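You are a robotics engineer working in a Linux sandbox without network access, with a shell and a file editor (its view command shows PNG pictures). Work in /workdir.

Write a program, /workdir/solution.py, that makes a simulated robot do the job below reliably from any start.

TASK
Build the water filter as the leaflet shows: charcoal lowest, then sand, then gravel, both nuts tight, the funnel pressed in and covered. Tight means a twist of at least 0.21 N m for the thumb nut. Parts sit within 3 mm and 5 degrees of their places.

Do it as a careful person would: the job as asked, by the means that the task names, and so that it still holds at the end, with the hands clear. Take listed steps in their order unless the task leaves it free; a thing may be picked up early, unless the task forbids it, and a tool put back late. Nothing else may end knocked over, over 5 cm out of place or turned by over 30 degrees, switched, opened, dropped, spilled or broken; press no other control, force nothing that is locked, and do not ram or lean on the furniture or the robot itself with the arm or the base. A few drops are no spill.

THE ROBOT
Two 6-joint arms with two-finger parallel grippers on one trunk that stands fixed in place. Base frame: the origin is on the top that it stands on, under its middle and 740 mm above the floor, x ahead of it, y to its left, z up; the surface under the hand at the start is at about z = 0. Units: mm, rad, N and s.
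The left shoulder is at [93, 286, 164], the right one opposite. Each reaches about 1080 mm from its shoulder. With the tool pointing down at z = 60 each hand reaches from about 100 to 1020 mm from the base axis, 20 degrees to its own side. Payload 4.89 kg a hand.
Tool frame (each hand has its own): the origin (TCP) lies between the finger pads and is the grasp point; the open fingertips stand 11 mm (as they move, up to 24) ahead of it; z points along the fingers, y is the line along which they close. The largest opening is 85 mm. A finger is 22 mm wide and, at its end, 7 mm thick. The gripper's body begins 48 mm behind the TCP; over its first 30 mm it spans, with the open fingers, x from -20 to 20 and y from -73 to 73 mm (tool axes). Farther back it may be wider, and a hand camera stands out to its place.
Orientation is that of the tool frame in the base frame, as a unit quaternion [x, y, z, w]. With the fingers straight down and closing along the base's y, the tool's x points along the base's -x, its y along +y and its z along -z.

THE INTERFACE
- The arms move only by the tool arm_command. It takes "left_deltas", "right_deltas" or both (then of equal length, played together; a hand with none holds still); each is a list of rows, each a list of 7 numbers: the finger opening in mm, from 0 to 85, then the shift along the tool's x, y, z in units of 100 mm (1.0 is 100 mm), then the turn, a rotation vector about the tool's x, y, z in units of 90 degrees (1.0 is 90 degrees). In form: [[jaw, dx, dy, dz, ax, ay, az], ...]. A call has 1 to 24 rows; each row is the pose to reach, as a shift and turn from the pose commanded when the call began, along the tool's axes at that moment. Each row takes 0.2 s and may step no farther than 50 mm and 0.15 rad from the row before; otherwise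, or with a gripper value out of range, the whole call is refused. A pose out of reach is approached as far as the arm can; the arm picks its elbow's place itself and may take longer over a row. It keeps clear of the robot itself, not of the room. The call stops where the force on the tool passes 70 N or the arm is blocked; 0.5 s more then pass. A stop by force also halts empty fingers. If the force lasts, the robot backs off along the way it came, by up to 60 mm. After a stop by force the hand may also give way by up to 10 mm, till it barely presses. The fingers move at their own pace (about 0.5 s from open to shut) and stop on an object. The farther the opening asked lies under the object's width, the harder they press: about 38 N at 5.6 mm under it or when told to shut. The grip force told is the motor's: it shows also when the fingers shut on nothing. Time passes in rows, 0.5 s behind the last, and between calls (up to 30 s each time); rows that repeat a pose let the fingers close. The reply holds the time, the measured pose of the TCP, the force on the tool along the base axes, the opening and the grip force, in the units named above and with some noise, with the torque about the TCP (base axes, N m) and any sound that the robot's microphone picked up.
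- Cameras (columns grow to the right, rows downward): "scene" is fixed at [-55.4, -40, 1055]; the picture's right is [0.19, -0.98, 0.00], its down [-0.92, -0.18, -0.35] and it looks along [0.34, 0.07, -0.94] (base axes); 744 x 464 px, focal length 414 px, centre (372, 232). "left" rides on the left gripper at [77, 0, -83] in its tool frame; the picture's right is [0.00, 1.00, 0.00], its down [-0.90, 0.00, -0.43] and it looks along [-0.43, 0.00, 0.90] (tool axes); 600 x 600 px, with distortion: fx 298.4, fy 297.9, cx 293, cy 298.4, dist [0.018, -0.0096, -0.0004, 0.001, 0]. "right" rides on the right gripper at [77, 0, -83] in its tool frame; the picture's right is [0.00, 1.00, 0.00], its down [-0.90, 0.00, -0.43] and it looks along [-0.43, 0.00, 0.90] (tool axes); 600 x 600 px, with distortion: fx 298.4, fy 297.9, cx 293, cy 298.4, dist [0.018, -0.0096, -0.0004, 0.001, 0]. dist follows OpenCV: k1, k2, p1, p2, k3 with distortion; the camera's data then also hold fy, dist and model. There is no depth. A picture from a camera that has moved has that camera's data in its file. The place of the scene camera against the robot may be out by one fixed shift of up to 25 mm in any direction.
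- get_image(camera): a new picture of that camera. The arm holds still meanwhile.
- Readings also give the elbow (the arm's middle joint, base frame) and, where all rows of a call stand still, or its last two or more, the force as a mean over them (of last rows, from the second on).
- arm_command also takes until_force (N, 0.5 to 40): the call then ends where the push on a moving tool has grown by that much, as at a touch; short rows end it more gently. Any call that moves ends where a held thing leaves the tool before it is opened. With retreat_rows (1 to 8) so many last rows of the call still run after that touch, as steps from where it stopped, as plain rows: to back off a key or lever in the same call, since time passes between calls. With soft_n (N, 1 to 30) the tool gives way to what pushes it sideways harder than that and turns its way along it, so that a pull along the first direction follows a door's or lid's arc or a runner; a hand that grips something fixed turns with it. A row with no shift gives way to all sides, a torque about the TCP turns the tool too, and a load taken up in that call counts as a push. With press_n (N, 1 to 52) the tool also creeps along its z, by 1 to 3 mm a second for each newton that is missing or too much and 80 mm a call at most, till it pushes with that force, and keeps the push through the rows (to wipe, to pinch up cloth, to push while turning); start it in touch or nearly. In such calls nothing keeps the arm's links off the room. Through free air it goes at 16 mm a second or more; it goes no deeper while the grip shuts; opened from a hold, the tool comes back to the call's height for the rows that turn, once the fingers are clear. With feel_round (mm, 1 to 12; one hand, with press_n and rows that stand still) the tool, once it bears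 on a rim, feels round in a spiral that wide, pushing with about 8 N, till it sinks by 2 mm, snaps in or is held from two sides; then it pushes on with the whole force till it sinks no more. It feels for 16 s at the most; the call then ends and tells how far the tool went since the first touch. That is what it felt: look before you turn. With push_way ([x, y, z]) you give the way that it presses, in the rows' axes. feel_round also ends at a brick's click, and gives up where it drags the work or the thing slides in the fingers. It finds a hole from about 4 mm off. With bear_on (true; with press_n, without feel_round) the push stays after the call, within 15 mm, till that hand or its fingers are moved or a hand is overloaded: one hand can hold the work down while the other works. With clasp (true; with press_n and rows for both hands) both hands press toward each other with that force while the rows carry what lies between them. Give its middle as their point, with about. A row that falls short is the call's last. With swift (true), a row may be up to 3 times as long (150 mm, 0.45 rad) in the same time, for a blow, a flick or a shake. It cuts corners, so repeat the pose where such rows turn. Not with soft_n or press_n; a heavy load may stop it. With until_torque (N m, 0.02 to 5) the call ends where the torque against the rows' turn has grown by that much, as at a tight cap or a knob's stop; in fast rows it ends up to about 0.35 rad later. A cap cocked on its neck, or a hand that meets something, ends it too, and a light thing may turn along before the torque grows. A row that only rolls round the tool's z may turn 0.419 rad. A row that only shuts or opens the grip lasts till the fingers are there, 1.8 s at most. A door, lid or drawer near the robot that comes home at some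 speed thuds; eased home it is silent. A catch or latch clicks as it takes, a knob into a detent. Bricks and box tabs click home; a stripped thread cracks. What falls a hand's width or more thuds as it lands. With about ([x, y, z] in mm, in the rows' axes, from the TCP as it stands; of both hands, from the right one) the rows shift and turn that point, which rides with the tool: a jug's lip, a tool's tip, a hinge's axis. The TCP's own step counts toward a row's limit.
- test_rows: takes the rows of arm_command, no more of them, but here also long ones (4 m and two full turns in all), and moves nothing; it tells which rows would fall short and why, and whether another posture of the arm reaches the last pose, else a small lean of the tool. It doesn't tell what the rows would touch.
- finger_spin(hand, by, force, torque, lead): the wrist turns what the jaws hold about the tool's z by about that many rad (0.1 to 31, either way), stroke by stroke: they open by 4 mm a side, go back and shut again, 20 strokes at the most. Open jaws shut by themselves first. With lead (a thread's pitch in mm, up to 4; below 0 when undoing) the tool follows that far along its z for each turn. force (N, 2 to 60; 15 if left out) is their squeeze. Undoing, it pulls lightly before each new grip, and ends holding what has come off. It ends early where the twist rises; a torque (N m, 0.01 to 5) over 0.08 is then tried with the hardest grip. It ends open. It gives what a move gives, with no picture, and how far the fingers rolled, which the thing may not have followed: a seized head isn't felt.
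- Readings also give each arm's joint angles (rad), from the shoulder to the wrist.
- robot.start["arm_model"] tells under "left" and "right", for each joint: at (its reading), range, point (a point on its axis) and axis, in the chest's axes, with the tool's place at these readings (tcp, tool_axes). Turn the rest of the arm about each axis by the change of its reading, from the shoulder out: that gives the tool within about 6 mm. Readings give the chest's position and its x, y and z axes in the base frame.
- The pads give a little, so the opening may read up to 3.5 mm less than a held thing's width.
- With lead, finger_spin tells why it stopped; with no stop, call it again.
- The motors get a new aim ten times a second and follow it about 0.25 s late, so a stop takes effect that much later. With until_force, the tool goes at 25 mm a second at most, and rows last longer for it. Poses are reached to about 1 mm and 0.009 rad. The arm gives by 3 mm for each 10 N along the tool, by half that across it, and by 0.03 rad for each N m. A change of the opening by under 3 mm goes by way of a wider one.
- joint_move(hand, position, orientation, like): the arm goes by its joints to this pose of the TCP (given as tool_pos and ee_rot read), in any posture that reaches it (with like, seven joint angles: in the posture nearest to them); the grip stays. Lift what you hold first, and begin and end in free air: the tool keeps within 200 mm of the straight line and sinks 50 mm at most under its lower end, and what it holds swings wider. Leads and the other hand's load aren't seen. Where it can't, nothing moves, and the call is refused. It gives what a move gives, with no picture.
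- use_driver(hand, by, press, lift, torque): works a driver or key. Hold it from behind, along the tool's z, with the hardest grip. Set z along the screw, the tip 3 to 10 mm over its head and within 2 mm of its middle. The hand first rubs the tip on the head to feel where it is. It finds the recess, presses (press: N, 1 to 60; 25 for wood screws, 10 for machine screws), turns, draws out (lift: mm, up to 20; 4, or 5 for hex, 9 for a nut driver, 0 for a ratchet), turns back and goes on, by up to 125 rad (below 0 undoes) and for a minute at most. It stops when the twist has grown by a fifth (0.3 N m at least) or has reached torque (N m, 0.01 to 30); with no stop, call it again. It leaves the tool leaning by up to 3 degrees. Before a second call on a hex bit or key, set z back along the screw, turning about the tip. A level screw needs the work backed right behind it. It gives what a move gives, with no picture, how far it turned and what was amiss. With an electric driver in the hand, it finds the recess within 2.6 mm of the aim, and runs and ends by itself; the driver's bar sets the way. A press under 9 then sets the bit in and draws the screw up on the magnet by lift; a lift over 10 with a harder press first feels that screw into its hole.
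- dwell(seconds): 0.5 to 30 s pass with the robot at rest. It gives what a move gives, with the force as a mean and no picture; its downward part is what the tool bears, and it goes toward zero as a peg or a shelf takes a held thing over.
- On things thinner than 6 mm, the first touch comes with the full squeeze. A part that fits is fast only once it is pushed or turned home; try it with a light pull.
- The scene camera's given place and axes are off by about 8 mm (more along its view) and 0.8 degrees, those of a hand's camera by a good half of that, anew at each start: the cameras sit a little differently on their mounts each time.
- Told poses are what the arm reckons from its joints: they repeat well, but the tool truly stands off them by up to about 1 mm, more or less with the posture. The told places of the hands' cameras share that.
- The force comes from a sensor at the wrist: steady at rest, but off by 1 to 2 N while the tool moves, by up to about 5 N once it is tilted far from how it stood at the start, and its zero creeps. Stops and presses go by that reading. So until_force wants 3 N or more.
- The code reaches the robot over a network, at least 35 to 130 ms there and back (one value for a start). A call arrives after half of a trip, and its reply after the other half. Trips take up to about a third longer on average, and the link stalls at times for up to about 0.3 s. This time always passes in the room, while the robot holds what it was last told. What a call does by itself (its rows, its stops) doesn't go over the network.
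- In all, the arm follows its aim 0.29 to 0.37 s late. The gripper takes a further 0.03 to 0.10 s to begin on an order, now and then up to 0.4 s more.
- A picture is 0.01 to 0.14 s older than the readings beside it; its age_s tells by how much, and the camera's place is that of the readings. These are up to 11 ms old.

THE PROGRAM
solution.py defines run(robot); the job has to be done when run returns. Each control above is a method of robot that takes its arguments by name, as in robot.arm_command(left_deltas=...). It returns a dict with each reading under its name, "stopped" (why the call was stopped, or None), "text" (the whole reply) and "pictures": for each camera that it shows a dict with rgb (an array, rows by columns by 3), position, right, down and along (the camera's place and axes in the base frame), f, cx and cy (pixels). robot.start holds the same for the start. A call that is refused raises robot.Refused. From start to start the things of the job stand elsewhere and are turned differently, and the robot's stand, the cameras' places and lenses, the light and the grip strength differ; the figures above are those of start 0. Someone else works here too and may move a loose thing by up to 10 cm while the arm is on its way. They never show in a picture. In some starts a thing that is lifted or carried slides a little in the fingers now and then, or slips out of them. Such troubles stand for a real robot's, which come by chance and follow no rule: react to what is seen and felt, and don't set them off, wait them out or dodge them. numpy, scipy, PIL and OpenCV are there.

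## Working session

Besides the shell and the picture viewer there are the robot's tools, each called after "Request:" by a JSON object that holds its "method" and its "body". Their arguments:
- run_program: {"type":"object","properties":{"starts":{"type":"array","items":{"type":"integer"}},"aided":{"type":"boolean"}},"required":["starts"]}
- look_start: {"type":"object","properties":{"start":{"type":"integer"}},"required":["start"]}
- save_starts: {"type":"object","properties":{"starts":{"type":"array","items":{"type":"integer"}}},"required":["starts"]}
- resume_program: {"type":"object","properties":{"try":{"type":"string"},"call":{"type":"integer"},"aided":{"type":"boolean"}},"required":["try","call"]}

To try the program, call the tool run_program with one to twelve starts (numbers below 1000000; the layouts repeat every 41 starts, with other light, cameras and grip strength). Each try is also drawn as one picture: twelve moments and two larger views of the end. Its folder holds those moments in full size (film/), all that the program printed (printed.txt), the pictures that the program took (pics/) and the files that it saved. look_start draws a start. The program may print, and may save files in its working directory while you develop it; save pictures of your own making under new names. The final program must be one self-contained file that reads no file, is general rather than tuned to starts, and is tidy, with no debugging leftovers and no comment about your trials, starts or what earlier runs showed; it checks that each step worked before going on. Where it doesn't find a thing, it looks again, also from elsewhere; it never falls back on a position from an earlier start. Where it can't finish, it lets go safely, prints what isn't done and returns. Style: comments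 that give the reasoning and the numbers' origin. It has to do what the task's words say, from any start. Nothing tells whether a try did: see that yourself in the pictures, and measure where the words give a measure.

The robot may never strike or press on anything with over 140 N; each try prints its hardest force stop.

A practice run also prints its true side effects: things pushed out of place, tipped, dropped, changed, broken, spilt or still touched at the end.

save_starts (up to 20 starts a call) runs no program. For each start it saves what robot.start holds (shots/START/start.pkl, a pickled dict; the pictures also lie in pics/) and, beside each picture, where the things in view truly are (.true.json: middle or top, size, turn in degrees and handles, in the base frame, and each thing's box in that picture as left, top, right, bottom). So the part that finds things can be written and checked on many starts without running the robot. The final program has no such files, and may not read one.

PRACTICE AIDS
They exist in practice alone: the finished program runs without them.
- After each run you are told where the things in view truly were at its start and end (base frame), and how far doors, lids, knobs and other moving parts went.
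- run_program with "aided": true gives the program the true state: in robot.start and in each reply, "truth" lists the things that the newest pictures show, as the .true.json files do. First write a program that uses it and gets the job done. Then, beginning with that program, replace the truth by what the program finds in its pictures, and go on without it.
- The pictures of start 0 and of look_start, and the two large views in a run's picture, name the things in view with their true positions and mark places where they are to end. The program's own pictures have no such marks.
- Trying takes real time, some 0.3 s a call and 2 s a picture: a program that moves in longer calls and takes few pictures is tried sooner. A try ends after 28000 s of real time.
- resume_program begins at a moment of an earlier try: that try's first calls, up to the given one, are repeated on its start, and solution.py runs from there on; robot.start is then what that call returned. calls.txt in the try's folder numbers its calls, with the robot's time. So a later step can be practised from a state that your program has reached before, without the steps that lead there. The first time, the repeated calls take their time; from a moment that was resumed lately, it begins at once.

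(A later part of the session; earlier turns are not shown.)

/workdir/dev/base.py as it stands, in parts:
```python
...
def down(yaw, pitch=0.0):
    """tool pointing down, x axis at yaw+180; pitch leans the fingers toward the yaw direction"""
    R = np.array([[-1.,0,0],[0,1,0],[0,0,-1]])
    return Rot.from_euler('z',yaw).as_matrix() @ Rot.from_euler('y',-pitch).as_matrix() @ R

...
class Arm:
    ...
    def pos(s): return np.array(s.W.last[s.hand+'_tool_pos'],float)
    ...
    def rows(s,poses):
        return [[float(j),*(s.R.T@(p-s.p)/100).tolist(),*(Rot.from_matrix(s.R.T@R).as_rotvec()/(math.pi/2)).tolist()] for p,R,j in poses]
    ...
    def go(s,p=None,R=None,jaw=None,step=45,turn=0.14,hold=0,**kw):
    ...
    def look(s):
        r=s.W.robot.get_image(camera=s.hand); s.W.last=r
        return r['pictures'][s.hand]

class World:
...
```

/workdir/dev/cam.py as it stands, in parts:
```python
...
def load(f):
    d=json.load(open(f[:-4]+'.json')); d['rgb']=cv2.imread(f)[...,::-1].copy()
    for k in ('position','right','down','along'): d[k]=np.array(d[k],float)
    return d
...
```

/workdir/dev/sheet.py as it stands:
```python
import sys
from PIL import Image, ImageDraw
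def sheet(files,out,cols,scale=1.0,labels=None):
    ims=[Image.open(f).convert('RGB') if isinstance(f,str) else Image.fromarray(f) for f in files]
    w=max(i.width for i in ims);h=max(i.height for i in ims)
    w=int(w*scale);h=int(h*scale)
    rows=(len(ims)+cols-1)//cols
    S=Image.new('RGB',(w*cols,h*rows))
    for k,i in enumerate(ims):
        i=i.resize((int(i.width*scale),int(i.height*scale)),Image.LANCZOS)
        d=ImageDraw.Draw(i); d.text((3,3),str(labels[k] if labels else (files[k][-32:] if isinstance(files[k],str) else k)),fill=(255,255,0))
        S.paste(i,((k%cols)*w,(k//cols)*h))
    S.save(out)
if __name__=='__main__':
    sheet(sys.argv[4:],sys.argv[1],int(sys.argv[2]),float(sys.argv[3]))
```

Request:
{"method": "run_program", "body": {"starts": [0,7,12,13,22,25], "aided": true}}

```text
start 0: the program ran to its end; ended at 97 s after 60 calls; force stops 0; side effects: none; picture: runs/010_start0/film.png
truly, at the start (base frame, mm): filter stand middle [360.0, -70.0, 111.0], turned 9.0 degrees; steel cup middle [106.0, -199.0, 26.0], turned 48.0 degrees; spacer sleeve middle [398.0, 300.0, 59.0], turned -91.0 degrees; spacer sleeve middle [397.0, 250.0, 59.0], turned -91.0 degrees; spout plate middle [369.0, 432.0, 12.0], turned -7.0 degrees; top plate middle [352.0, 50.0, 10.0], turned -174.0 degrees; charcoal cartridge middle [131.0, -50.0, 22.0], turned 39.0 degrees; sand cartridge middle [125.0, 43.0, 22.0], turned -179.0 degrees; gravel cartridge middle [220.0, -142.0, 22.0], turned -23.0 degrees; funnel lid middle [273.0, -237.0, 14.0], turned -163.0 degrees; thumb nut middle [207.0, -56.0, 8.0], turned -70.0 degrees; thumb nut middle [381.0, -254.0, 8.0], turned -178.0 degrees; funnel middle [272.0, 372.0, 22.0], turned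 64.0 degrees; leaflet middle [564.0, -10.0, 133.0], turned -90.0 degrees; red fuse middle [347.0, -390.0, 23.0], turned -90.0 degrees
truly, at the end (base frame, mm): filter stand middle [360.0, -70.0, 111.0], turned 9.0 degrees; steel cup middle [106.0, -199.0, 26.0], turned 48.0 degrees; spacer sleeve middle [398.0, 300.0, 59.0], turned -91.0 degrees; spacer sleeve middle [397.0, 250.0, 59.0], turned -91.0 degrees; spout plate middle [369.0, 432.0, 12.0], turned -7.0 degrees; top plate middle [352.0, 50.0, 10.0], turned -174.0 degrees; charcoal cartridge middle [131.0, -50.0, 22.0], turned 39.0 degrees; sand cartridge middle [125.0, 43.0, 22.0], turned -179.0 degrees; gravel cartridge middle [220.0, -142.0, 22.0], turned -23.0 degrees; funnel lid middle [273.0, -237.0, 14.0], turned -163.0 degrees; thumb nut middle [207.0, -56.0, 8.0], turned -70.0 degrees; thumb nut middle [381.0, -254.0, 8.0], turned -178.0 degrees; funnel middle [272.0, 372.0, 22.0], turned 64.0 degrees; finned charger middle [340.0, -523.0, 34.0], turned -90.0 degrees; yellow fuse middle [347.0, -462.0, 23.0], turned -90.0 degrees; blue fuse middle [347.0, -426.0, 23.0], turned -90.0 degrees

start 7: the program ran to its end; ended at 90 s after 52 calls; force stops 0; side effects: none; picture: runs/010_start7/film.png
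truly, at the start (base frame, mm): filter stand middle [347.0, -144.0, 111.0], turned -77.0 degrees; steel cup middle [100.0, -80.0, 26.0], turned -6.0 degrees; spacer sleeve middle [316.0, 260.0, 59.0], turned -102.0 degrees; spacer sleeve middle [306.0, 211.0, 59.0], turned -102.0 degrees; spout plate middle [81.0, 182.0, 12.0], turned 90.0 degrees; top plate middle [224.0, 208.0, 27.0], turned -102.0 degrees; charcoal cartridge middle [262.0, -339.0, 22.0], turned -63.0 degrees; sand cartridge middle [238.0, 1.0, 22.0], turned 36.0 degrees; gravel cartridge middle [77.0, -286.0, 22.0], turned 27.0 degrees; funnel lid middle [376.0, -290.0, 14.0], turned -72.0 degrees; thumb nut middle [422.0, -398.0, 8.0], turned -177.0 degrees; thumb nut middle [232.0, -173.0, 8.0], turned 141.0 degrees; funnel middle [368.0, -6.0, 26.0], turned -83.0 degrees; leaflet middle [552.0, -70.0, 133.0], turned -87.0 degrees; blue fuse middle [347.0, -476.0, 23.0], turned -90.0 degrees; red fuse middle [347.0, -440.0, 23.0], turned -90.0 degrees
truly, at the end (base frame, mm): filter stand middle [347.0, -144.0, 111.0], turned -77.0 degrees; steel cup middle [100.0, -80.0, 26.0], turned -6.0 degrees; spacer sleeve middle [316.0, 260.0, 59.0], turned -102.0 degrees; spacer sleeve middle [306.0, 211.0, 59.0], turned -102.0 degrees; spout plate middle [81.0, 182.0, 12.0], turned 90.0 degrees; top plate middle [224.0, 208.0, 27.0], turned -102.0 degrees; charcoal cartridge middle [262.0, -339.0, 22.0], turned -63.0 degrees; sand cartridge middle [238.0, 1.0, 22.0], turned 36.0 degrees; gravel cartridge middle [77.0, -286.0, 22.0], turned 27.0 degrees; funnel lid middle [376.0, -290.0, 14.0], turned -72.0 degrees; thumb nut middle [422.0, -398.0, 8.0], turned -177.0 degrees; thumb nut middle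 [232.0, -173.0, 8.0], turned 141.0 degrees; funnel middle [368.0, -6.0, 26.0], turned -83.0 degrees; blue fuse middle [347.0, -476.0, 23.0], turned -90.0 degrees; red fuse middle [347.0, -440.0, 23.0], turned -90.0 degrees; yellow fuse middle [347.0, -512.0, 23.0], turned -90.0 degrees

start 12: the program ran to its end; ended at 103 s after 60 calls; force stops 0; side effects: none; picture: runs/010_start12/film.png
truly, at the start (base frame, mm): filter stand middle [325.0, -151.0, 111.0], turned 17.0 degrees; steel cup middle [101.0, -217.0, 26.0], turned 121.0 degrees; spacer sleeve middle [422.0, 261.0, 59.0], turned -83.0 degrees; spacer sleeve middle [428.0, 211.0, 59.0], turned -83.0 degrees; spout plate middle [320.0, 258.0, 17.0], turned 3.0 degrees; top plate middle [406.0, 98.0, 19.0], turned -170.0 degrees; charcoal cartridge middle [137.0, -38.0, 22.0], turned 150.0 degrees; sand cartridge middle [391.0, -408.0, 22.0], turned 171.0 degrees; gravel cartridge middle [260.0, -319.0, 22.0], turned 3.0 degrees; thumb nut middle [497.0, -452.0, 8.0], turned -94.0 degrees; thumb nut middle [320.0, -16.0, 8.0], turned -111.0 degrees; funnel middle [232.0, 15.0, 26.0], turned -1.0 degrees; leaflet middle [606.0, -146.0, 133.0], turned -87.0 degrees; red fuse middle [397.0, -490.0, 23.0], turned -90.0 degrees; blue fuse middle [397.0, -526.0, 23.0], turned -90.0 degrees; yellow fuse middle [397.0, -562.0, 23.0], turned -90.0 degrees
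truly, at the end (base frame, mm): filter stand middle [325.0, -151.0, 111.0], turned 17.0 degrees; steel cup middle [101.0, -217.0, 26.0], turned 121.0 degrees; spacer sleeve middle [422.0, 261.0, 59.0], turned -83.0 degrees; spacer sleeve middle [428.0, 211.0, 59.0], turned -83.0 degrees; spout plate middle [320.0, 258.0, 17.0], turned 3.0 degrees; top plate middle [406.0, 98.0, 19.0], turned -170.0 degrees; charcoal cartridge middle [137.0, -38.0, 22.0], turned 150.0 degrees; sand cartridge middle [391.0, -408.0, 22.0], turned 171.0 degrees; gravel cartridge middle [260.0, -319.0, 22.0], turned 3.0 degrees; funnel lid middle [179.0, -330.0, 14.0], turned -104.0 degrees; thumb nut middle [497.0, -452.0, 8.0], turned -94.0 degrees; thumb nut middle [320.0, -16.0, 8.0], turned -111.0 degrees; funnel middle [232.0, 15.0, 26.0], turned -1.0 degrees; red fuse middle [397.0, -490.0, 23.0], turned -90.0 degrees; blue fuse middle [397.0, -526.0, 23.0], turned -90.0 degrees; battery cell middle [317.0, -490.0, 38.0], turned -90.0 degrees

start 13: the program ran to its end; ended at 97 s after 56 calls; force stops 0; side effects: none; picture: runs/010_start13/film.png
truly, at the start (base frame, mm): filter stand middle [372.0, 14.0, 111.0], turned -21.0 degrees; steel cup middle [98.0, -245.0, 26.0], turned 21.0 degrees; spacer sleeve middle [368.0, 303.0, 59.0], turned -104.0 degrees; spacer sleeve middle [357.0, 255.0, 59.0], turned -104.0 degrees; spout plate middle [138.0, 258.0, 13.0], turned -101.0 degrees; top plate middle [307.0, 322.0, 21.0], turned 64.0 degrees; charcoal cartridge middle [310.0, -187.0, 22.0], turned 53.0 degrees; sand cartridge middle [421.0, -188.0, 22.0], turned -140.0 degrees; gravel cartridge middle [153.0, 38.0, 22.0], turned -97.0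 degrees; funnel lid middle [224.0, -314.0, 14.0], turned 171.0 degrees; thumb nut middle [331.0, -93.0, 8.0], turned 96.0 degrees; thumb nut middle [414.0, -285.0, 8.0], turned 68.0 degrees; funnel middle [494.0, 323.0, 26.0], turned -175.0 degrees; leaflet middle [612.0, 29.0, 133.0], turned -89.0 degrees; red fuse middle [397.0, -390.0, 23.0], turned -90.0 degrees; blue fuse middle [397.0, -426.0, 23.0], turned -90.0 degrees
truly, at the end (base frame, mm): filter stand middle [372.0, 14.0, 111.0], turned -21.0 degrees; steel cup middle [98.0, -245.0, 26.0], turned 21.0 degrees; spacer sleeve middle [368.0, 303.0, 59.0], turned -104.0 degrees; spacer sleeve middle [357.0, 255.0, 59.0], turned -104.0 degrees; spout plate middle [138.0, 258.0, 13.0], turned -101.0 degrees; top plate middle [307.0, 322.0, 21.0], turned 64.0 degrees; charcoal cartridge middle [310.0, -187.0, 22.0], turned 53.0 degrees; sand cartridge middle [421.0, -188.0, 22.0], turned -140.0 degrees; gravel cartridge middle [153.0, 38.0, 22.0], turned -97.0 degrees; funnel lid middle [224.0, -314.0, 14.0], turned 171.0 degrees; thumb nut middle [331.0, -93.0, 8.0], turned 96.0 degrees; thumb nut middle [414.0, -285.0, 8.0], turned 68.0 degrees; funnel middle [494.0, 323.0, 26.0], turned -175.0 degrees; finned charger middle [390.0, -523.0, 34.0], turned -90.0 degrees; yellow fuse middle [397.0, -462.0, 23.0], turned -90.0 degrees; blue fuse middle [397.0, -426.0, 23.0], turned -90.0 degrees

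start 22: the program ran to its end; ended at 100 s after 60 calls; force stops 0; side effects: none; picture: runs/010_start22/film.png
truly, at the start (base frame, mm): filter stand middle [272.0, -39.0, 111.0], turned 82.0 degrees; steel cup middle [292.0, -270.0, 26.0], turned -5.0 degrees; spacer sleeve middle [291.0, 316.0, 59.0], turned -72.0 degrees; spacer sleeve middle [307.0, 269.0, 59.0], turned -72.0 degrees; spout plate middle [124.0, 183.0, 18.0], turned 111.0 degrees; top plate middle [237.0, 224.0, 27.0], turned -72.0 degrees; charcoal cartridge middle [152.0, -252.0, 22.0], turned 172.0 degrees; sand cartridge middle [136.0, -106.0, 22.0], turned 105.0 degrees; gravel cartridge middle [391.0, -30.0, 22.0], turned 111.0 degrees; funnel lid middle [377.0, -302.0, 14.0], turned -74.0 degrees; thumb nut middle [503.0, -272.0, 8.0], turned -101.0 degrees; thumb nut middle [63.0, -93.0, 8.0], turned 6.0 degrees; funnel middle [333.0, -173.0, 26.0], turned 83.0 degrees; leaflet middle [549.0, -13.0, 133.0], turned -92.0 degrees; leaflet middle [567.0, -728.0, 133.0], turned -91.0 degrees; blue fuse middle [347.0, -476.0, 23.0], turned -90.0 degrees
truly, at the end (base frame, mm): filter stand middle [272.0, -39.0, 111.0], turned 82.0 degrees; steel cup middle [292.0, -270.0, 26.0], turned -5.0 degrees; spacer sleeve middle [291.0, 316.0, 59.0], turned -72.0 degrees; spacer sleeve middle [307.0, 269.0, 59.0], turned -72.0 degrees; spout plate middle [124.0, 183.0, 18.0], turned 111.0 degrees; top plate middle [237.0, 224.0, 27.0], turned -72.0 degrees; charcoal cartridge middle [152.0, -252.0, 22.0], turned 172.0 degrees; sand cartridge middle [136.0, -106.0, 22.0], turned 105.0 degrees; gravel cartridge middle [391.0, -30.0, 22.0], turned 111.0 degrees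; funnel lid middle [377.0, -302.0, 14.0], turned -74.0 degrees; thumb nut middle [503.0, -272.0, 8.0], turned -101.0 degrees; thumb nut middle [63.0, -93.0, 8.0], turned 6.0 degrees; funnel middle [333.0, -173.0, 26.0], turned 83.0 degrees; blue fuse middle [347.0, -476.0, 23.0], turned -90.0 degrees; red fuse middle [347.0, -440.0, 23.0], turned -90.0 degrees; yellow fuse middle [347.0, -512.0, 23.0], turned -90.0 degrees

start 25: the program ran to its end; ended at 102 s after 60 calls; force stops 0; side effects: none; picture: runs/010_start25/film.png
truly, at the start (base frame, mm): filter stand middle [318.0, -28.0, 111.0], turned -169.0 degrees; steel cup middle [206.0, -208.0, 26.0], turned -93.0 degrees; spacer sleeve middle [339.0, 264.0, 59.0], turned -77.0 degrees; spacer sleeve middle [350.0, 215.0, 59.0], turned -77.0 degrees; spout plate middle [487.0, 283.0, 12.0], turned -104.0 degrees; top plate middle [276.0, 178.0, 27.0], turned -77.0 degrees; charcoal cartridge middle [172.0, -19.0, 22.0], turned 15.0 degrees; sand cartridge middle [512.0, -300.0, 22.0], turned -123.0 degrees; gravel cartridge middle [453.0, -92.0, 22.0], turned -25.0 degrees; funnel lid middle [388.0, -190.0, 14.0], turned -5.0 degrees; thumb nut middle [319.0, -332.0, 8.0], turned 133.0 degrees; thumb nut middle [155.0, -342.0, 8.0], turned -97.0 degrees; funnel middle [378.0, 108.0, 31.0], turned -173.0 degrees; leaflet middle [603.0, -27.0, 133.0], turned -90.0 degrees; parts holder middle [271.0, 177.0, 14.0], turned -77.0 degrees; red fuse middle [397.0, -440.0, 23.0], turned -90.0 degrees
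truly, at the end (base frame, mm): filter stand middle [318.0, -28.0, 111.0], turned -169.0 degrees; steel cup middle [206.0, -208.0, 26.0], turned -93.0 degrees; spacer sleeve middle [339.0, 264.0, 59.0], turned -77.0 degrees; spacer sleeve middle [350.0, 215.0, 59.0], turned -77.0 degrees; spout plate middle [487.0, 283.0, 12.0], turned -104.0 degrees; top plate middle [276.0, 178.0, 27.0], turned -77.0 degrees; charcoal cartridge middle [172.0, -19.0, 22.0], turned 15.0 degrees; sand cartridge middle [512.0, -300.0, 22.0], turned -123.0 degrees; gravel cartridge middle [453.0, -92.0, 22.0], turned -25.0 degrees; funnel lid middle [388.0, -190.0, 14.0], turned -5.0 degrees; thumb nut middle [319.0, -332.0, 8.0], turned 133.0 degrees; funnel middle [378.0, 108.0, 31.0], turned -173.0 degrees; blue fuse middle [397.0, -476.0, 23.0], turned -90.0 degrees; red fuse middle [397.0, -440.0, 23.0], turned -90.0 degrees; yellow fuse middle [397.0, -512.0, 23.0], turned -90.0 degrees; finned charger middle [390.0, -573.0, 34.0], turned -90.0 degrees
```

```bash
cd /workdir; ls -d runs/*; ls runs/*start25
```

```text
runs/002_start1
runs/004_start2
runs/005_start2
runs/006_start2
runs/007_start2
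runs/008_start35
runs/009_start35
runs/010_start0
runs/010_start12
runs/010_start13
runs/010_start22
runs/010_start25
runs/010_start7
calls.txt
film
film.png
log.pkl
pics
printed.txt
solution.py
```

```bash
cd /workdir
cat > dev/data.py <<'E'
import pickle,glob,cv2,numpy as np
def dataset(d):
    log=pickle.load(open(d+'/log.pkl','rb'))
    f=sorted(x for x in glob.glob(d+'/pics/*.png') if '/000_' not in x)
    assert len(f)==len(log),(len(f),len(log))
    T=[]
    for e,x in zip(log,f):
        e['cam']['rgb']=cv2.imread(x)[...,::-1].copy(); e['file']=x
        for t in e['truth']:
            if not any(u['name']==t['name'] and np.linalg.norm(np.array(u['centre'])-t['centre'])<15 for u in T): T.append(t)
    return log,T
E
cat runs/010_*/printed.txt | cut -c1-200; python3 - <<'E'
import sys,glob; sys.path.insert(0,'dev')
from sheet import sheet; from cam import *; from data import *
from scipy.spatial.transform import Rotation as Rot
log,T=dataset('runs/010_start7')
sheet([e['cam']['rgb'] for e in log],'view/a.png',5,0.66,labels=[e['hand']+e['tag'] for e in log])
for d in ('runs/010_start7','runs/010_start0'):
  log,T=dataset(d)
  for h in ('left','right'):
    o=[]
    for e in log:
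        if e['hand']!=h: continue
        c=e['cam']; R=Rot.from_quat(e['before'][h+'_ee_rot']).as_matrix(); Rc=np.stack([c['right'],c['down'],c['along']],1)
        o.append([*(R.T@(c['position']-e['before'][h+'_tool_pos'])),*(R.T@Rc[:,2]),(R.T@Rc[:,0])[0]])
    print(np.mean(o,0).round(4),np.std(o,0).round(4),c['f'],c['cx'],c['cy'])
print(log[0]['text'])
E
```

```text
[ 7.66653e+01  4.02500e-01 -8.25332e+01 -4.29500e-01 -1.00000e-04
  9.03100e-01 -3.00000e-04] [8.032e-01 7.154e-01 2.478e-01 1.100e-03 1.000e-03 5.000e-04 5.000e-04] 298.4 293.0 298.4
[ 7.57172e+01  1.40000e-02 -8.05799e+01 -4.29800e-01  0.00000e+00
  9.02900e-01 -2.00000e-04] [4.506e-01 6.216e-01 2.290e-01 1.100e-03 1.000e-03 6.000e-04 1.000e-03] 298.4 293.0 298.4
[ 7.70736e+01  1.25300e-01 -8.25598e+01 -4.29900e-01  3.00000e-04
  9.02900e-01  2.00000e-04] [5.584e-01 5.468e-01 1.504e-01 9.000e-04 1.400e-03 4.000e-04 9.000e-04] 298.4 293.0 298.4
[ 7.71805e+01 -1.54600e-01 -8.34161e+01 -4.29700e-01 -5.00000e-04
  9.03000e-01 -3.00000e-04] [3.881e-01 4.690e-01 1.969e-01 8.000e-04 9.000e-04 3.000e-04 9.000e-04] 298.4 293.0 298.4
taken
```

View /workdir/view/a.png

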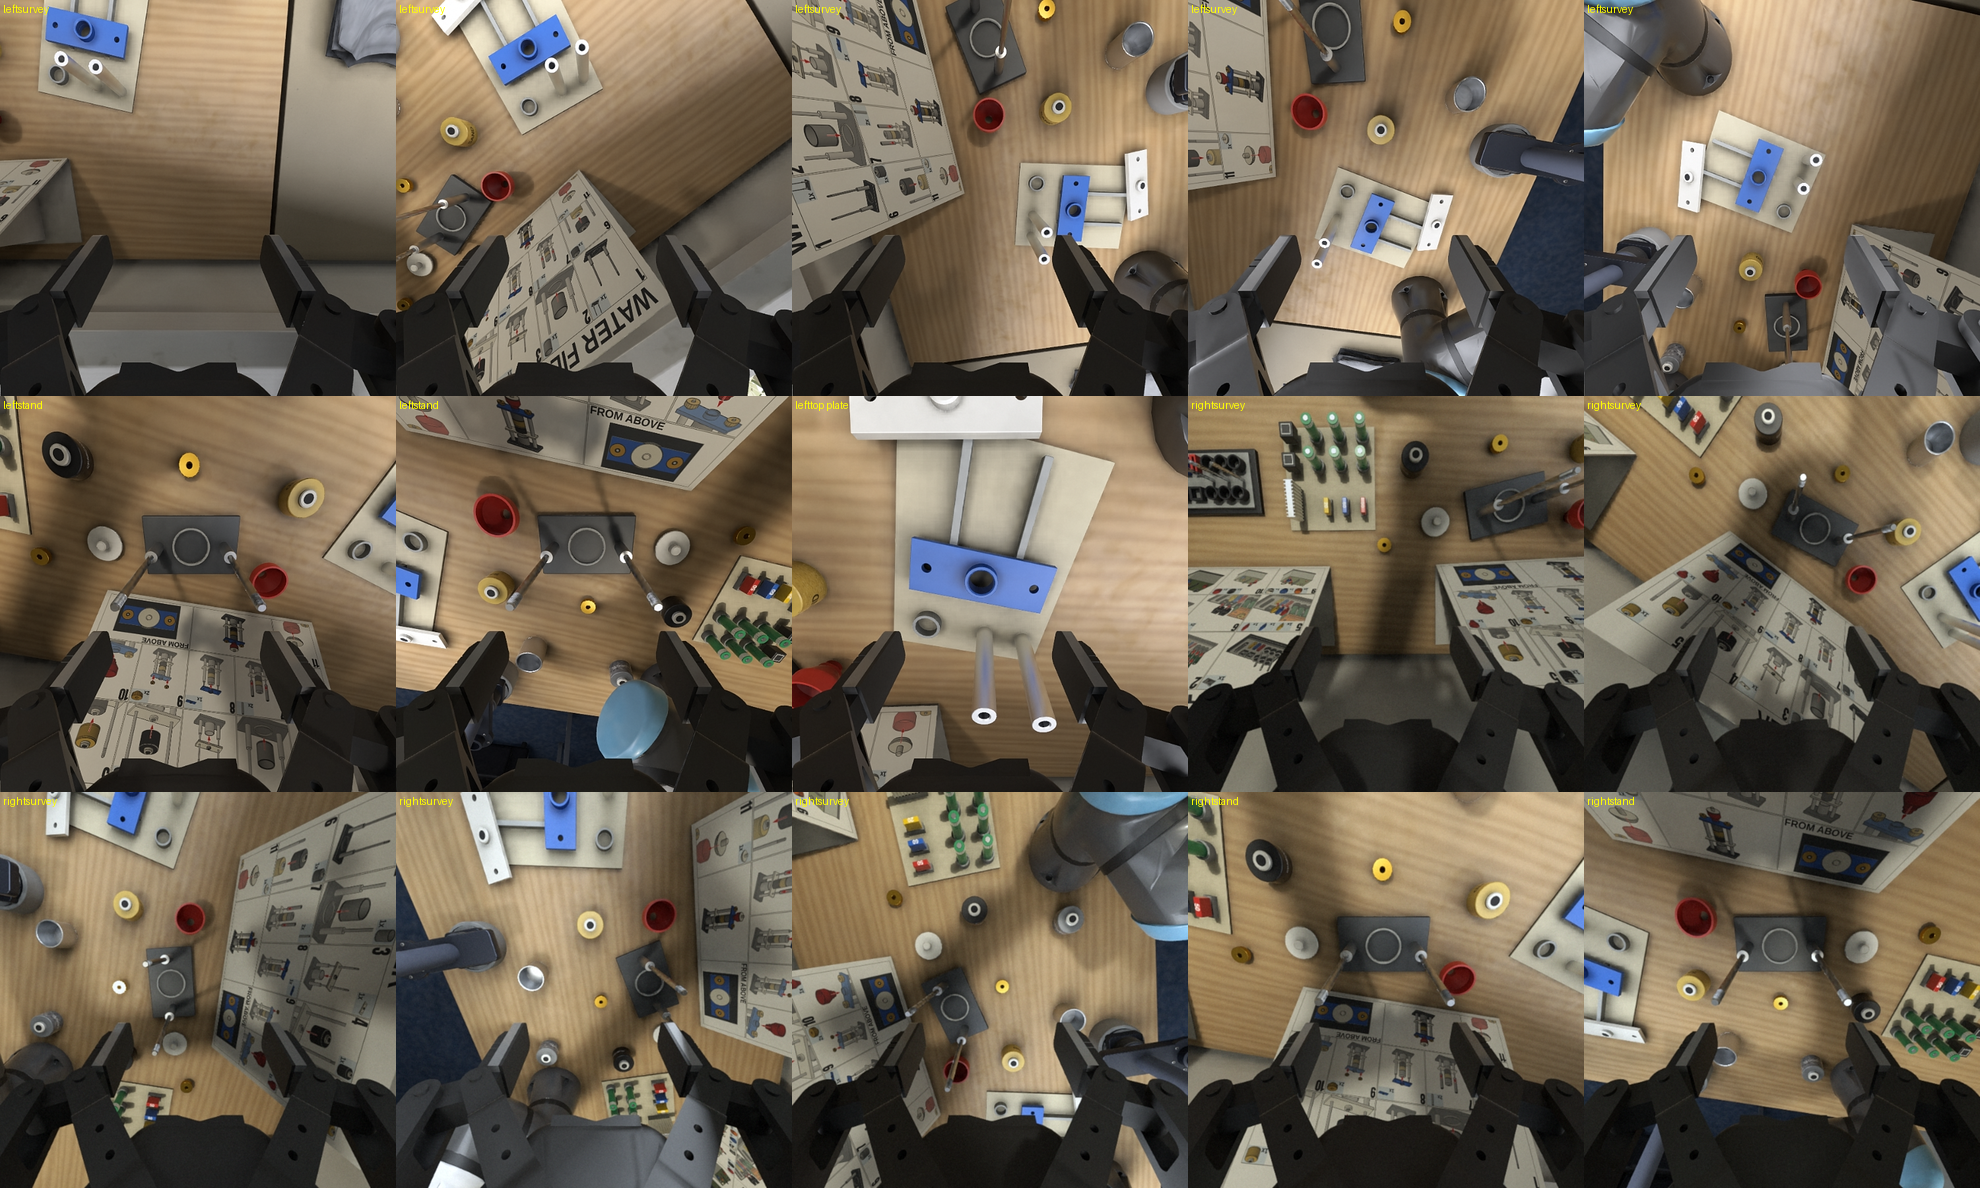

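```bash
cd /workdir; cat > dev/exp4.py <<'E'
def run(robot):
    import time
    W=World(robot); L=W.L; R=W.R; log=[]; rng=np.random.default_rng(0)
    for A in (L,R): A.go([*A.p[:2],400])
    def park(phi,r=300,z=450):
        for a in np.linspace(park.phi,phi,max(2,int(abs(phi-park.phi)/20)+1))[1:]:
            a=math.radians(a); u=np.array([math.cos(a),-math.sin(a),0]); n=np.array([math.sin(a),math.cos(a),0])
            R.go(np.array([60,-420,z])+r*u+134*n,down(-a))
        park.phi=phi; print(phi,W.last['right_joint angles'],W.last['right_elbow'])
    park.phi=0; park(40,380)
    L.go([330,150,400],hold=3)
    def test(p,yaw,pitch,tag,jaw=70):
        Rm=down(yaw,pitch); mid=down(yaw/2)
        poses=[(L.p,mid,jaw),(np.array([330,150,400.]),down(yaw),jaw),(p+[0,0,200]-60*Rm[:,2],Rm,jaw),(p,Rm,jaw)]
        try: t=robot.test_rows(left_deltas=L.rows(poses))['text']
        except robot.Refused as e: t='REF '+str(e)
        log.append((tag,p,Rm,t,W.last['right_joint angles']))
    for i in range(330):
        r=rng.uniform(120,270); a=math.radians(rng.uniform(-110,0))
        test(np.array([60+r*math.cos(a),420+r*math.sin(a),rng.uniform(20,50)]),math.radians(rng.uniform(-178,110)),rng.choice([0,0,rng.uniform(-0.7,0.7)]),'own')
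    for i in range(200):
        test(np.array([rng.uniform(20,170),rng.uniform(-140,140),rng.choice([rng.uniform(20,50),rng.uniform(50,350)])]),math.radians(rng.uniform(-178,100)),rng.choice([0,0,rng.uniform(-0.6,0.6)]),'post')
    L.go([330,0,400],hold=3)
    for phi in (40,150):
        park(phi,300,500)
        for i in range(130):
            r=rng.uniform(100,230); a=math.radians(rng.uniform(-10,110))
            test(np.array([60+r*math.cos(a),-420+r*math.sin(a),rng.uniform(20,50)]),math.radians(rng.uniform(-178,100)),rng.choice([0,0,rng.uniform(-0.6,0.6)]),'other%d'%phi)
    robot.get_image(camera='scene')
    # settling
    L.go([330,200,300])
    for i in range(5): print(W.last['time_s'],L.pos()); W.last=robot.dwell(seconds=0.5)
    L.go([300,0,400],down(-1.5,0.9)); L.look()
    for i in range(5): W.last=robot.dwell(seconds=0.5); print(W.last['time_s'],L.pos())
    pickle.dump(log,open('log.pkl','wb'))
E
cat dev/base.py dev/exp4.py > solution.py
```

```text
(no output)
```

Request:
{"method": "run_program", "body": {"starts": [31]}}

```text
start 31: the program ran to its end; ended at 73 s after 816 calls; force stops 0; side effects: none; picture: runs/011_start31/film.png
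truly, at the start (base frame, mm): filter stand middle [275.0, 9.0, 111.0], turned -175.0 degrees; steel cup middle [353.0, -327.0, 26.0], turned -108.0 degrees; spacer sleeve middle [445.0, 265.0, 59.0], turned -90.0 degrees; spacer sleeve middle [445.0, 215.0, 59.0], turned -90.0 degrees; top plate middle [301.0, 171.0, 25.0], turned -9.0 degrees; charcoal cartridge middle [280.0, -202.0, 22.0], turned 55.0 degrees; sand cartridge middle [393.0, -201.0, 22.0], turned 103.0 degrees; gravel cartridge middle [459.0, -15.0, 22.0], turned 150.0 degrees; funnel lid middle [211.0, -311.0, 14.0], turned 22.0 degrees; thumb nut middle [425.0, -108.0, 8.0], turned 29.0 degrees; thumb nut middle [368.0, -87.0, 8.0], turned -24.0 degrees; funnel middle [471.0, 365.0, 26.0], turned 85.0 degrees; leaflet middle [617.0, -52.0, 133.0], turned -89.0 degrees; parts holder middle [360.0, 195.0, 14.0], turned -90.0 degrees; red fuse middle [397.0, -440.0, 23.0], turned -90.0 degrees; blue fuse middle [397.0, -476.0, 23.0], turned -90.0 degrees
truly, at the end (base frame, mm): filter stand middle [275.0, 9.0, 111.0], turned -175.0 degrees; steel cup middle [353.0, -327.0, 26.0], turned -108.0 degrees; spacer sleeve middle [445.0, 265.0, 59.0], turned -90.0 degrees; spacer sleeve middle [445.0, 215.0, 59.0], turned -90.0 degrees; spout plate middle [190.0, 312.0, 12.0], turned -155.0 degrees; top plate middle [301.0, 171.0, 25.0], turned -9.0 degrees; charcoal cartridge middle [280.0, -202.0, 22.0], turned 55.0 degrees; sand cartridge middle [393.0, -201.0, 22.0], turned 103.0 degrees; funnel lid middle [211.0, -311.0, 14.0], turned 22.0 degrees; thumb nut middle [425.0, -108.0, 8.0], turned 29.0 degrees; funnel middle [471.0, 365.0, 26.0], turned 85.0 degrees; parts holder middle [360.0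, 195.0, 14.0], turned -90.0 degrees; leaflet middle [617.0, -52.0, 133.0], turned -89.0 degrees
40 [-0.7, -0.225, 0.0, 1.501, 1.274, 1.569, -0.007] [-7.9, -354.0, 578.0]
40 [-0.696, -0.358, 0.0, 1.454, 1.098, 1.573, -0.005] [-50.0, -319.1, 562.2]
150 [-2.611, -0.354, 0.0, 1.449, 1.093, 1.573, 0.009] [189.8, -351.1, 562.8]
59.5 [329.5 200.3 300.3]
60.6 [329.7 200.  300.4]
61.6 [329.7 200.  300.5]
62.7 [329.7 200.  300.5]
63.7 [329.7 200.  300.5]
69.2 [299.5   0.6 400.4]
70.2 [299.5   0.6 400.3]
71.3 [299.5   0.6 400.3]
72.3 [299.5   0.6 400.3]
73.4 [299.5   0.6 400.3]
```

```bash
cd /workdir; python3 - <<'E'
import pickle,glob,re,collections
d=sorted(glob.glob('runs/*start31'))[-1]
log=pickle.load(open(d+'/log.pkl','rb'))
C=collections.Counter((l[0],re.sub(r'[-\d.]+','#',l[3])[:150]) for l in log)
for k,v in sorted(C.items()): 
    if v>3: print(v,k)
E
```

```text
44 ('other150', 'every row is in reach')
8 ('other150', 'left hand would fall short: row # (row #: the arm would meet the other arm; short by # mm and # rad; no clear posture reaches the last pose from here)')
6 ('other150', "left hand would fall short: row # (row #: the arm would meet the robot's body; short by # mm and # rad; no clear posture reaches the last pose from he")
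20 ('other150', 'left hand would fall short: row #, # (row #: the arm would meet the other arm; short by # mm and # rad; another posture of the arm reaches the last po')
43 ('other150', 'left hand would fall short: row #, # (row #: the arm would meet the other arm; short by # mm and # rad; no clear posture reaches the last pose from he')
4 ('other40', 'left hand would fall short: row # (row #: the arm would meet the other arm; short by # mm and # rad; no clear posture reaches the last pose from here;')
4 ('other40', 'left hand would fall short: row #, # (row #: joint # at its end (# is at the shoulder); short by # mm and # rad; another posture of the arm reaches th')
12 ('other40', 'left hand would fall short: row #, # (row #: joint # at its end (# is at the shoulder); short by # mm and # rad; no clear posture reaches the last pos')
6 ('other40', 'left hand would fall short: row #, # (row #: the arm would meet the other arm; short by # mm and # rad; another posture of the arm reaches the last po')
99 ('other40', 'left hand would fall short: row #, # (row #: the arm would meet the other arm; short by # mm and # rad; no clear posture reaches the last pose from he')
83 ('own', 'every row is in reach')
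12 ('own', "left hand would fall short: row # (row #: the arm would meet the robot's body; short by # mm and # rad; another posture of the arm reaches the last po")
181 ('own', "left hand would fall short: row # (row #: the arm would meet the robot's body; short by # mm and # rad; no clear posture reaches the last pose from he")
6 ('own', 'left hand would fall short: row #, # (row #: joint # at its end (# is at the shoulder); short by # mm and # rad; another posture of the arm reaches th')
9 ('own', 'left hand would fall short: row #, # (row #: joint # at its end (# is at the shoulder); short by # mm and # rad; no clear posture reaches the last pos')
32 ('own', "left hand would fall short: row #, # (row #: the arm can't take that pose from this posture; short by # mm and # rad; no clear posture reaches the las")
6 ('own', "left hand would fall short: row #, # (row #: the arm would meet the robot's body; short by # mm and # rad; no clear posture reaches the last pose from")
142 ('post', 'every row is in reach')
4 ('post', 'left hand would fall short: row # (row #: the arm would meet the other arm; short by # mm and # rad; another posture of the arm reaches the last pose)')
5 ('post', 'left hand would fall short: row # (row #: the arm would meet the other arm; short by # mm and # rad; no clear posture reaches the last pose from here;')
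38 ('post', "left hand would fall short: row # (row #: the arm would meet the robot's body; short by # mm and # rad; no clear posture reaches the last pose from he")
8 ('post', 'left hand would fall short: row #, # (row #: the arm would meet the other arm; short by # mm and # rad; another posture of the arm reaches the last po')
```

```bash
cd /workdir; python3 -c "import matplotlib; print(matplotlib.__version__)" 2>&1 | tail -1; python3 - <<'E'
import pickle,glob,re,collections,sys,cv2,math
import numpy as np
sys.path.insert(0,'dev')
from cam import *
d=sorted(glob.glob('runs/*start31'))[-1]
log=pickle.load(open(d+'/log.pkl','rb'))
im=np.full((1000,1500,3),255,np.uint8)
def px(p,o): return (int(o[0]-p[1]*2.0),int(o[1]-p[0]*2.0))
O={'own':(900,760),'post':(1130,460),'other150':(130,980)}
for t,p,R,txt,q in log:
    if t not in O: continue
    ok='every' in txt; col=(0,150,0) if ok else ((0,0,255) if 'body' in txt else (255,0,0) if 'other arm' in txt else (0,160,255))
    a=px(p,O[t]); b=px(p+R[:,0]*9,O[t])
    if abs(R[2,2])<0.999: continue
    cv2.circle(im,a,3 if p[2]<51 else 5,col,-1 if p[2]<51 else 1); cv2.line(im,a,b,col,1)
for t,c in (('own',(60,420)),('post',(0,0)),('other150',(60,-420))):
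    for r in (50,100,150,200): cv2.circle(im,px(c,O[t]),r*2,(200,200,200),1)
im=cv2.resize(im,None,fx=0.8,fy=0.8,interpolation=cv2.INTER_AREA)
f=sorted(glob.glob(d+'/pics/*.png'))
a=cv2.imread([x for x in f if 'left' in x][-1]); b=cv2.imread([x for x in f if 'scene' in x][-1])
S=np.zeros((800,1700,3),np.uint8); S[:,:1200]=im; S[:480,1200:1680]=cv2.resize(a,(480,480)); S[484:796,1200:]=cv2.resize(b,(500,312))
cv2.imwrite('view/a.png',S)
E
```

```text
ModuleNotFoundError: No module named 'matplotlib'
```

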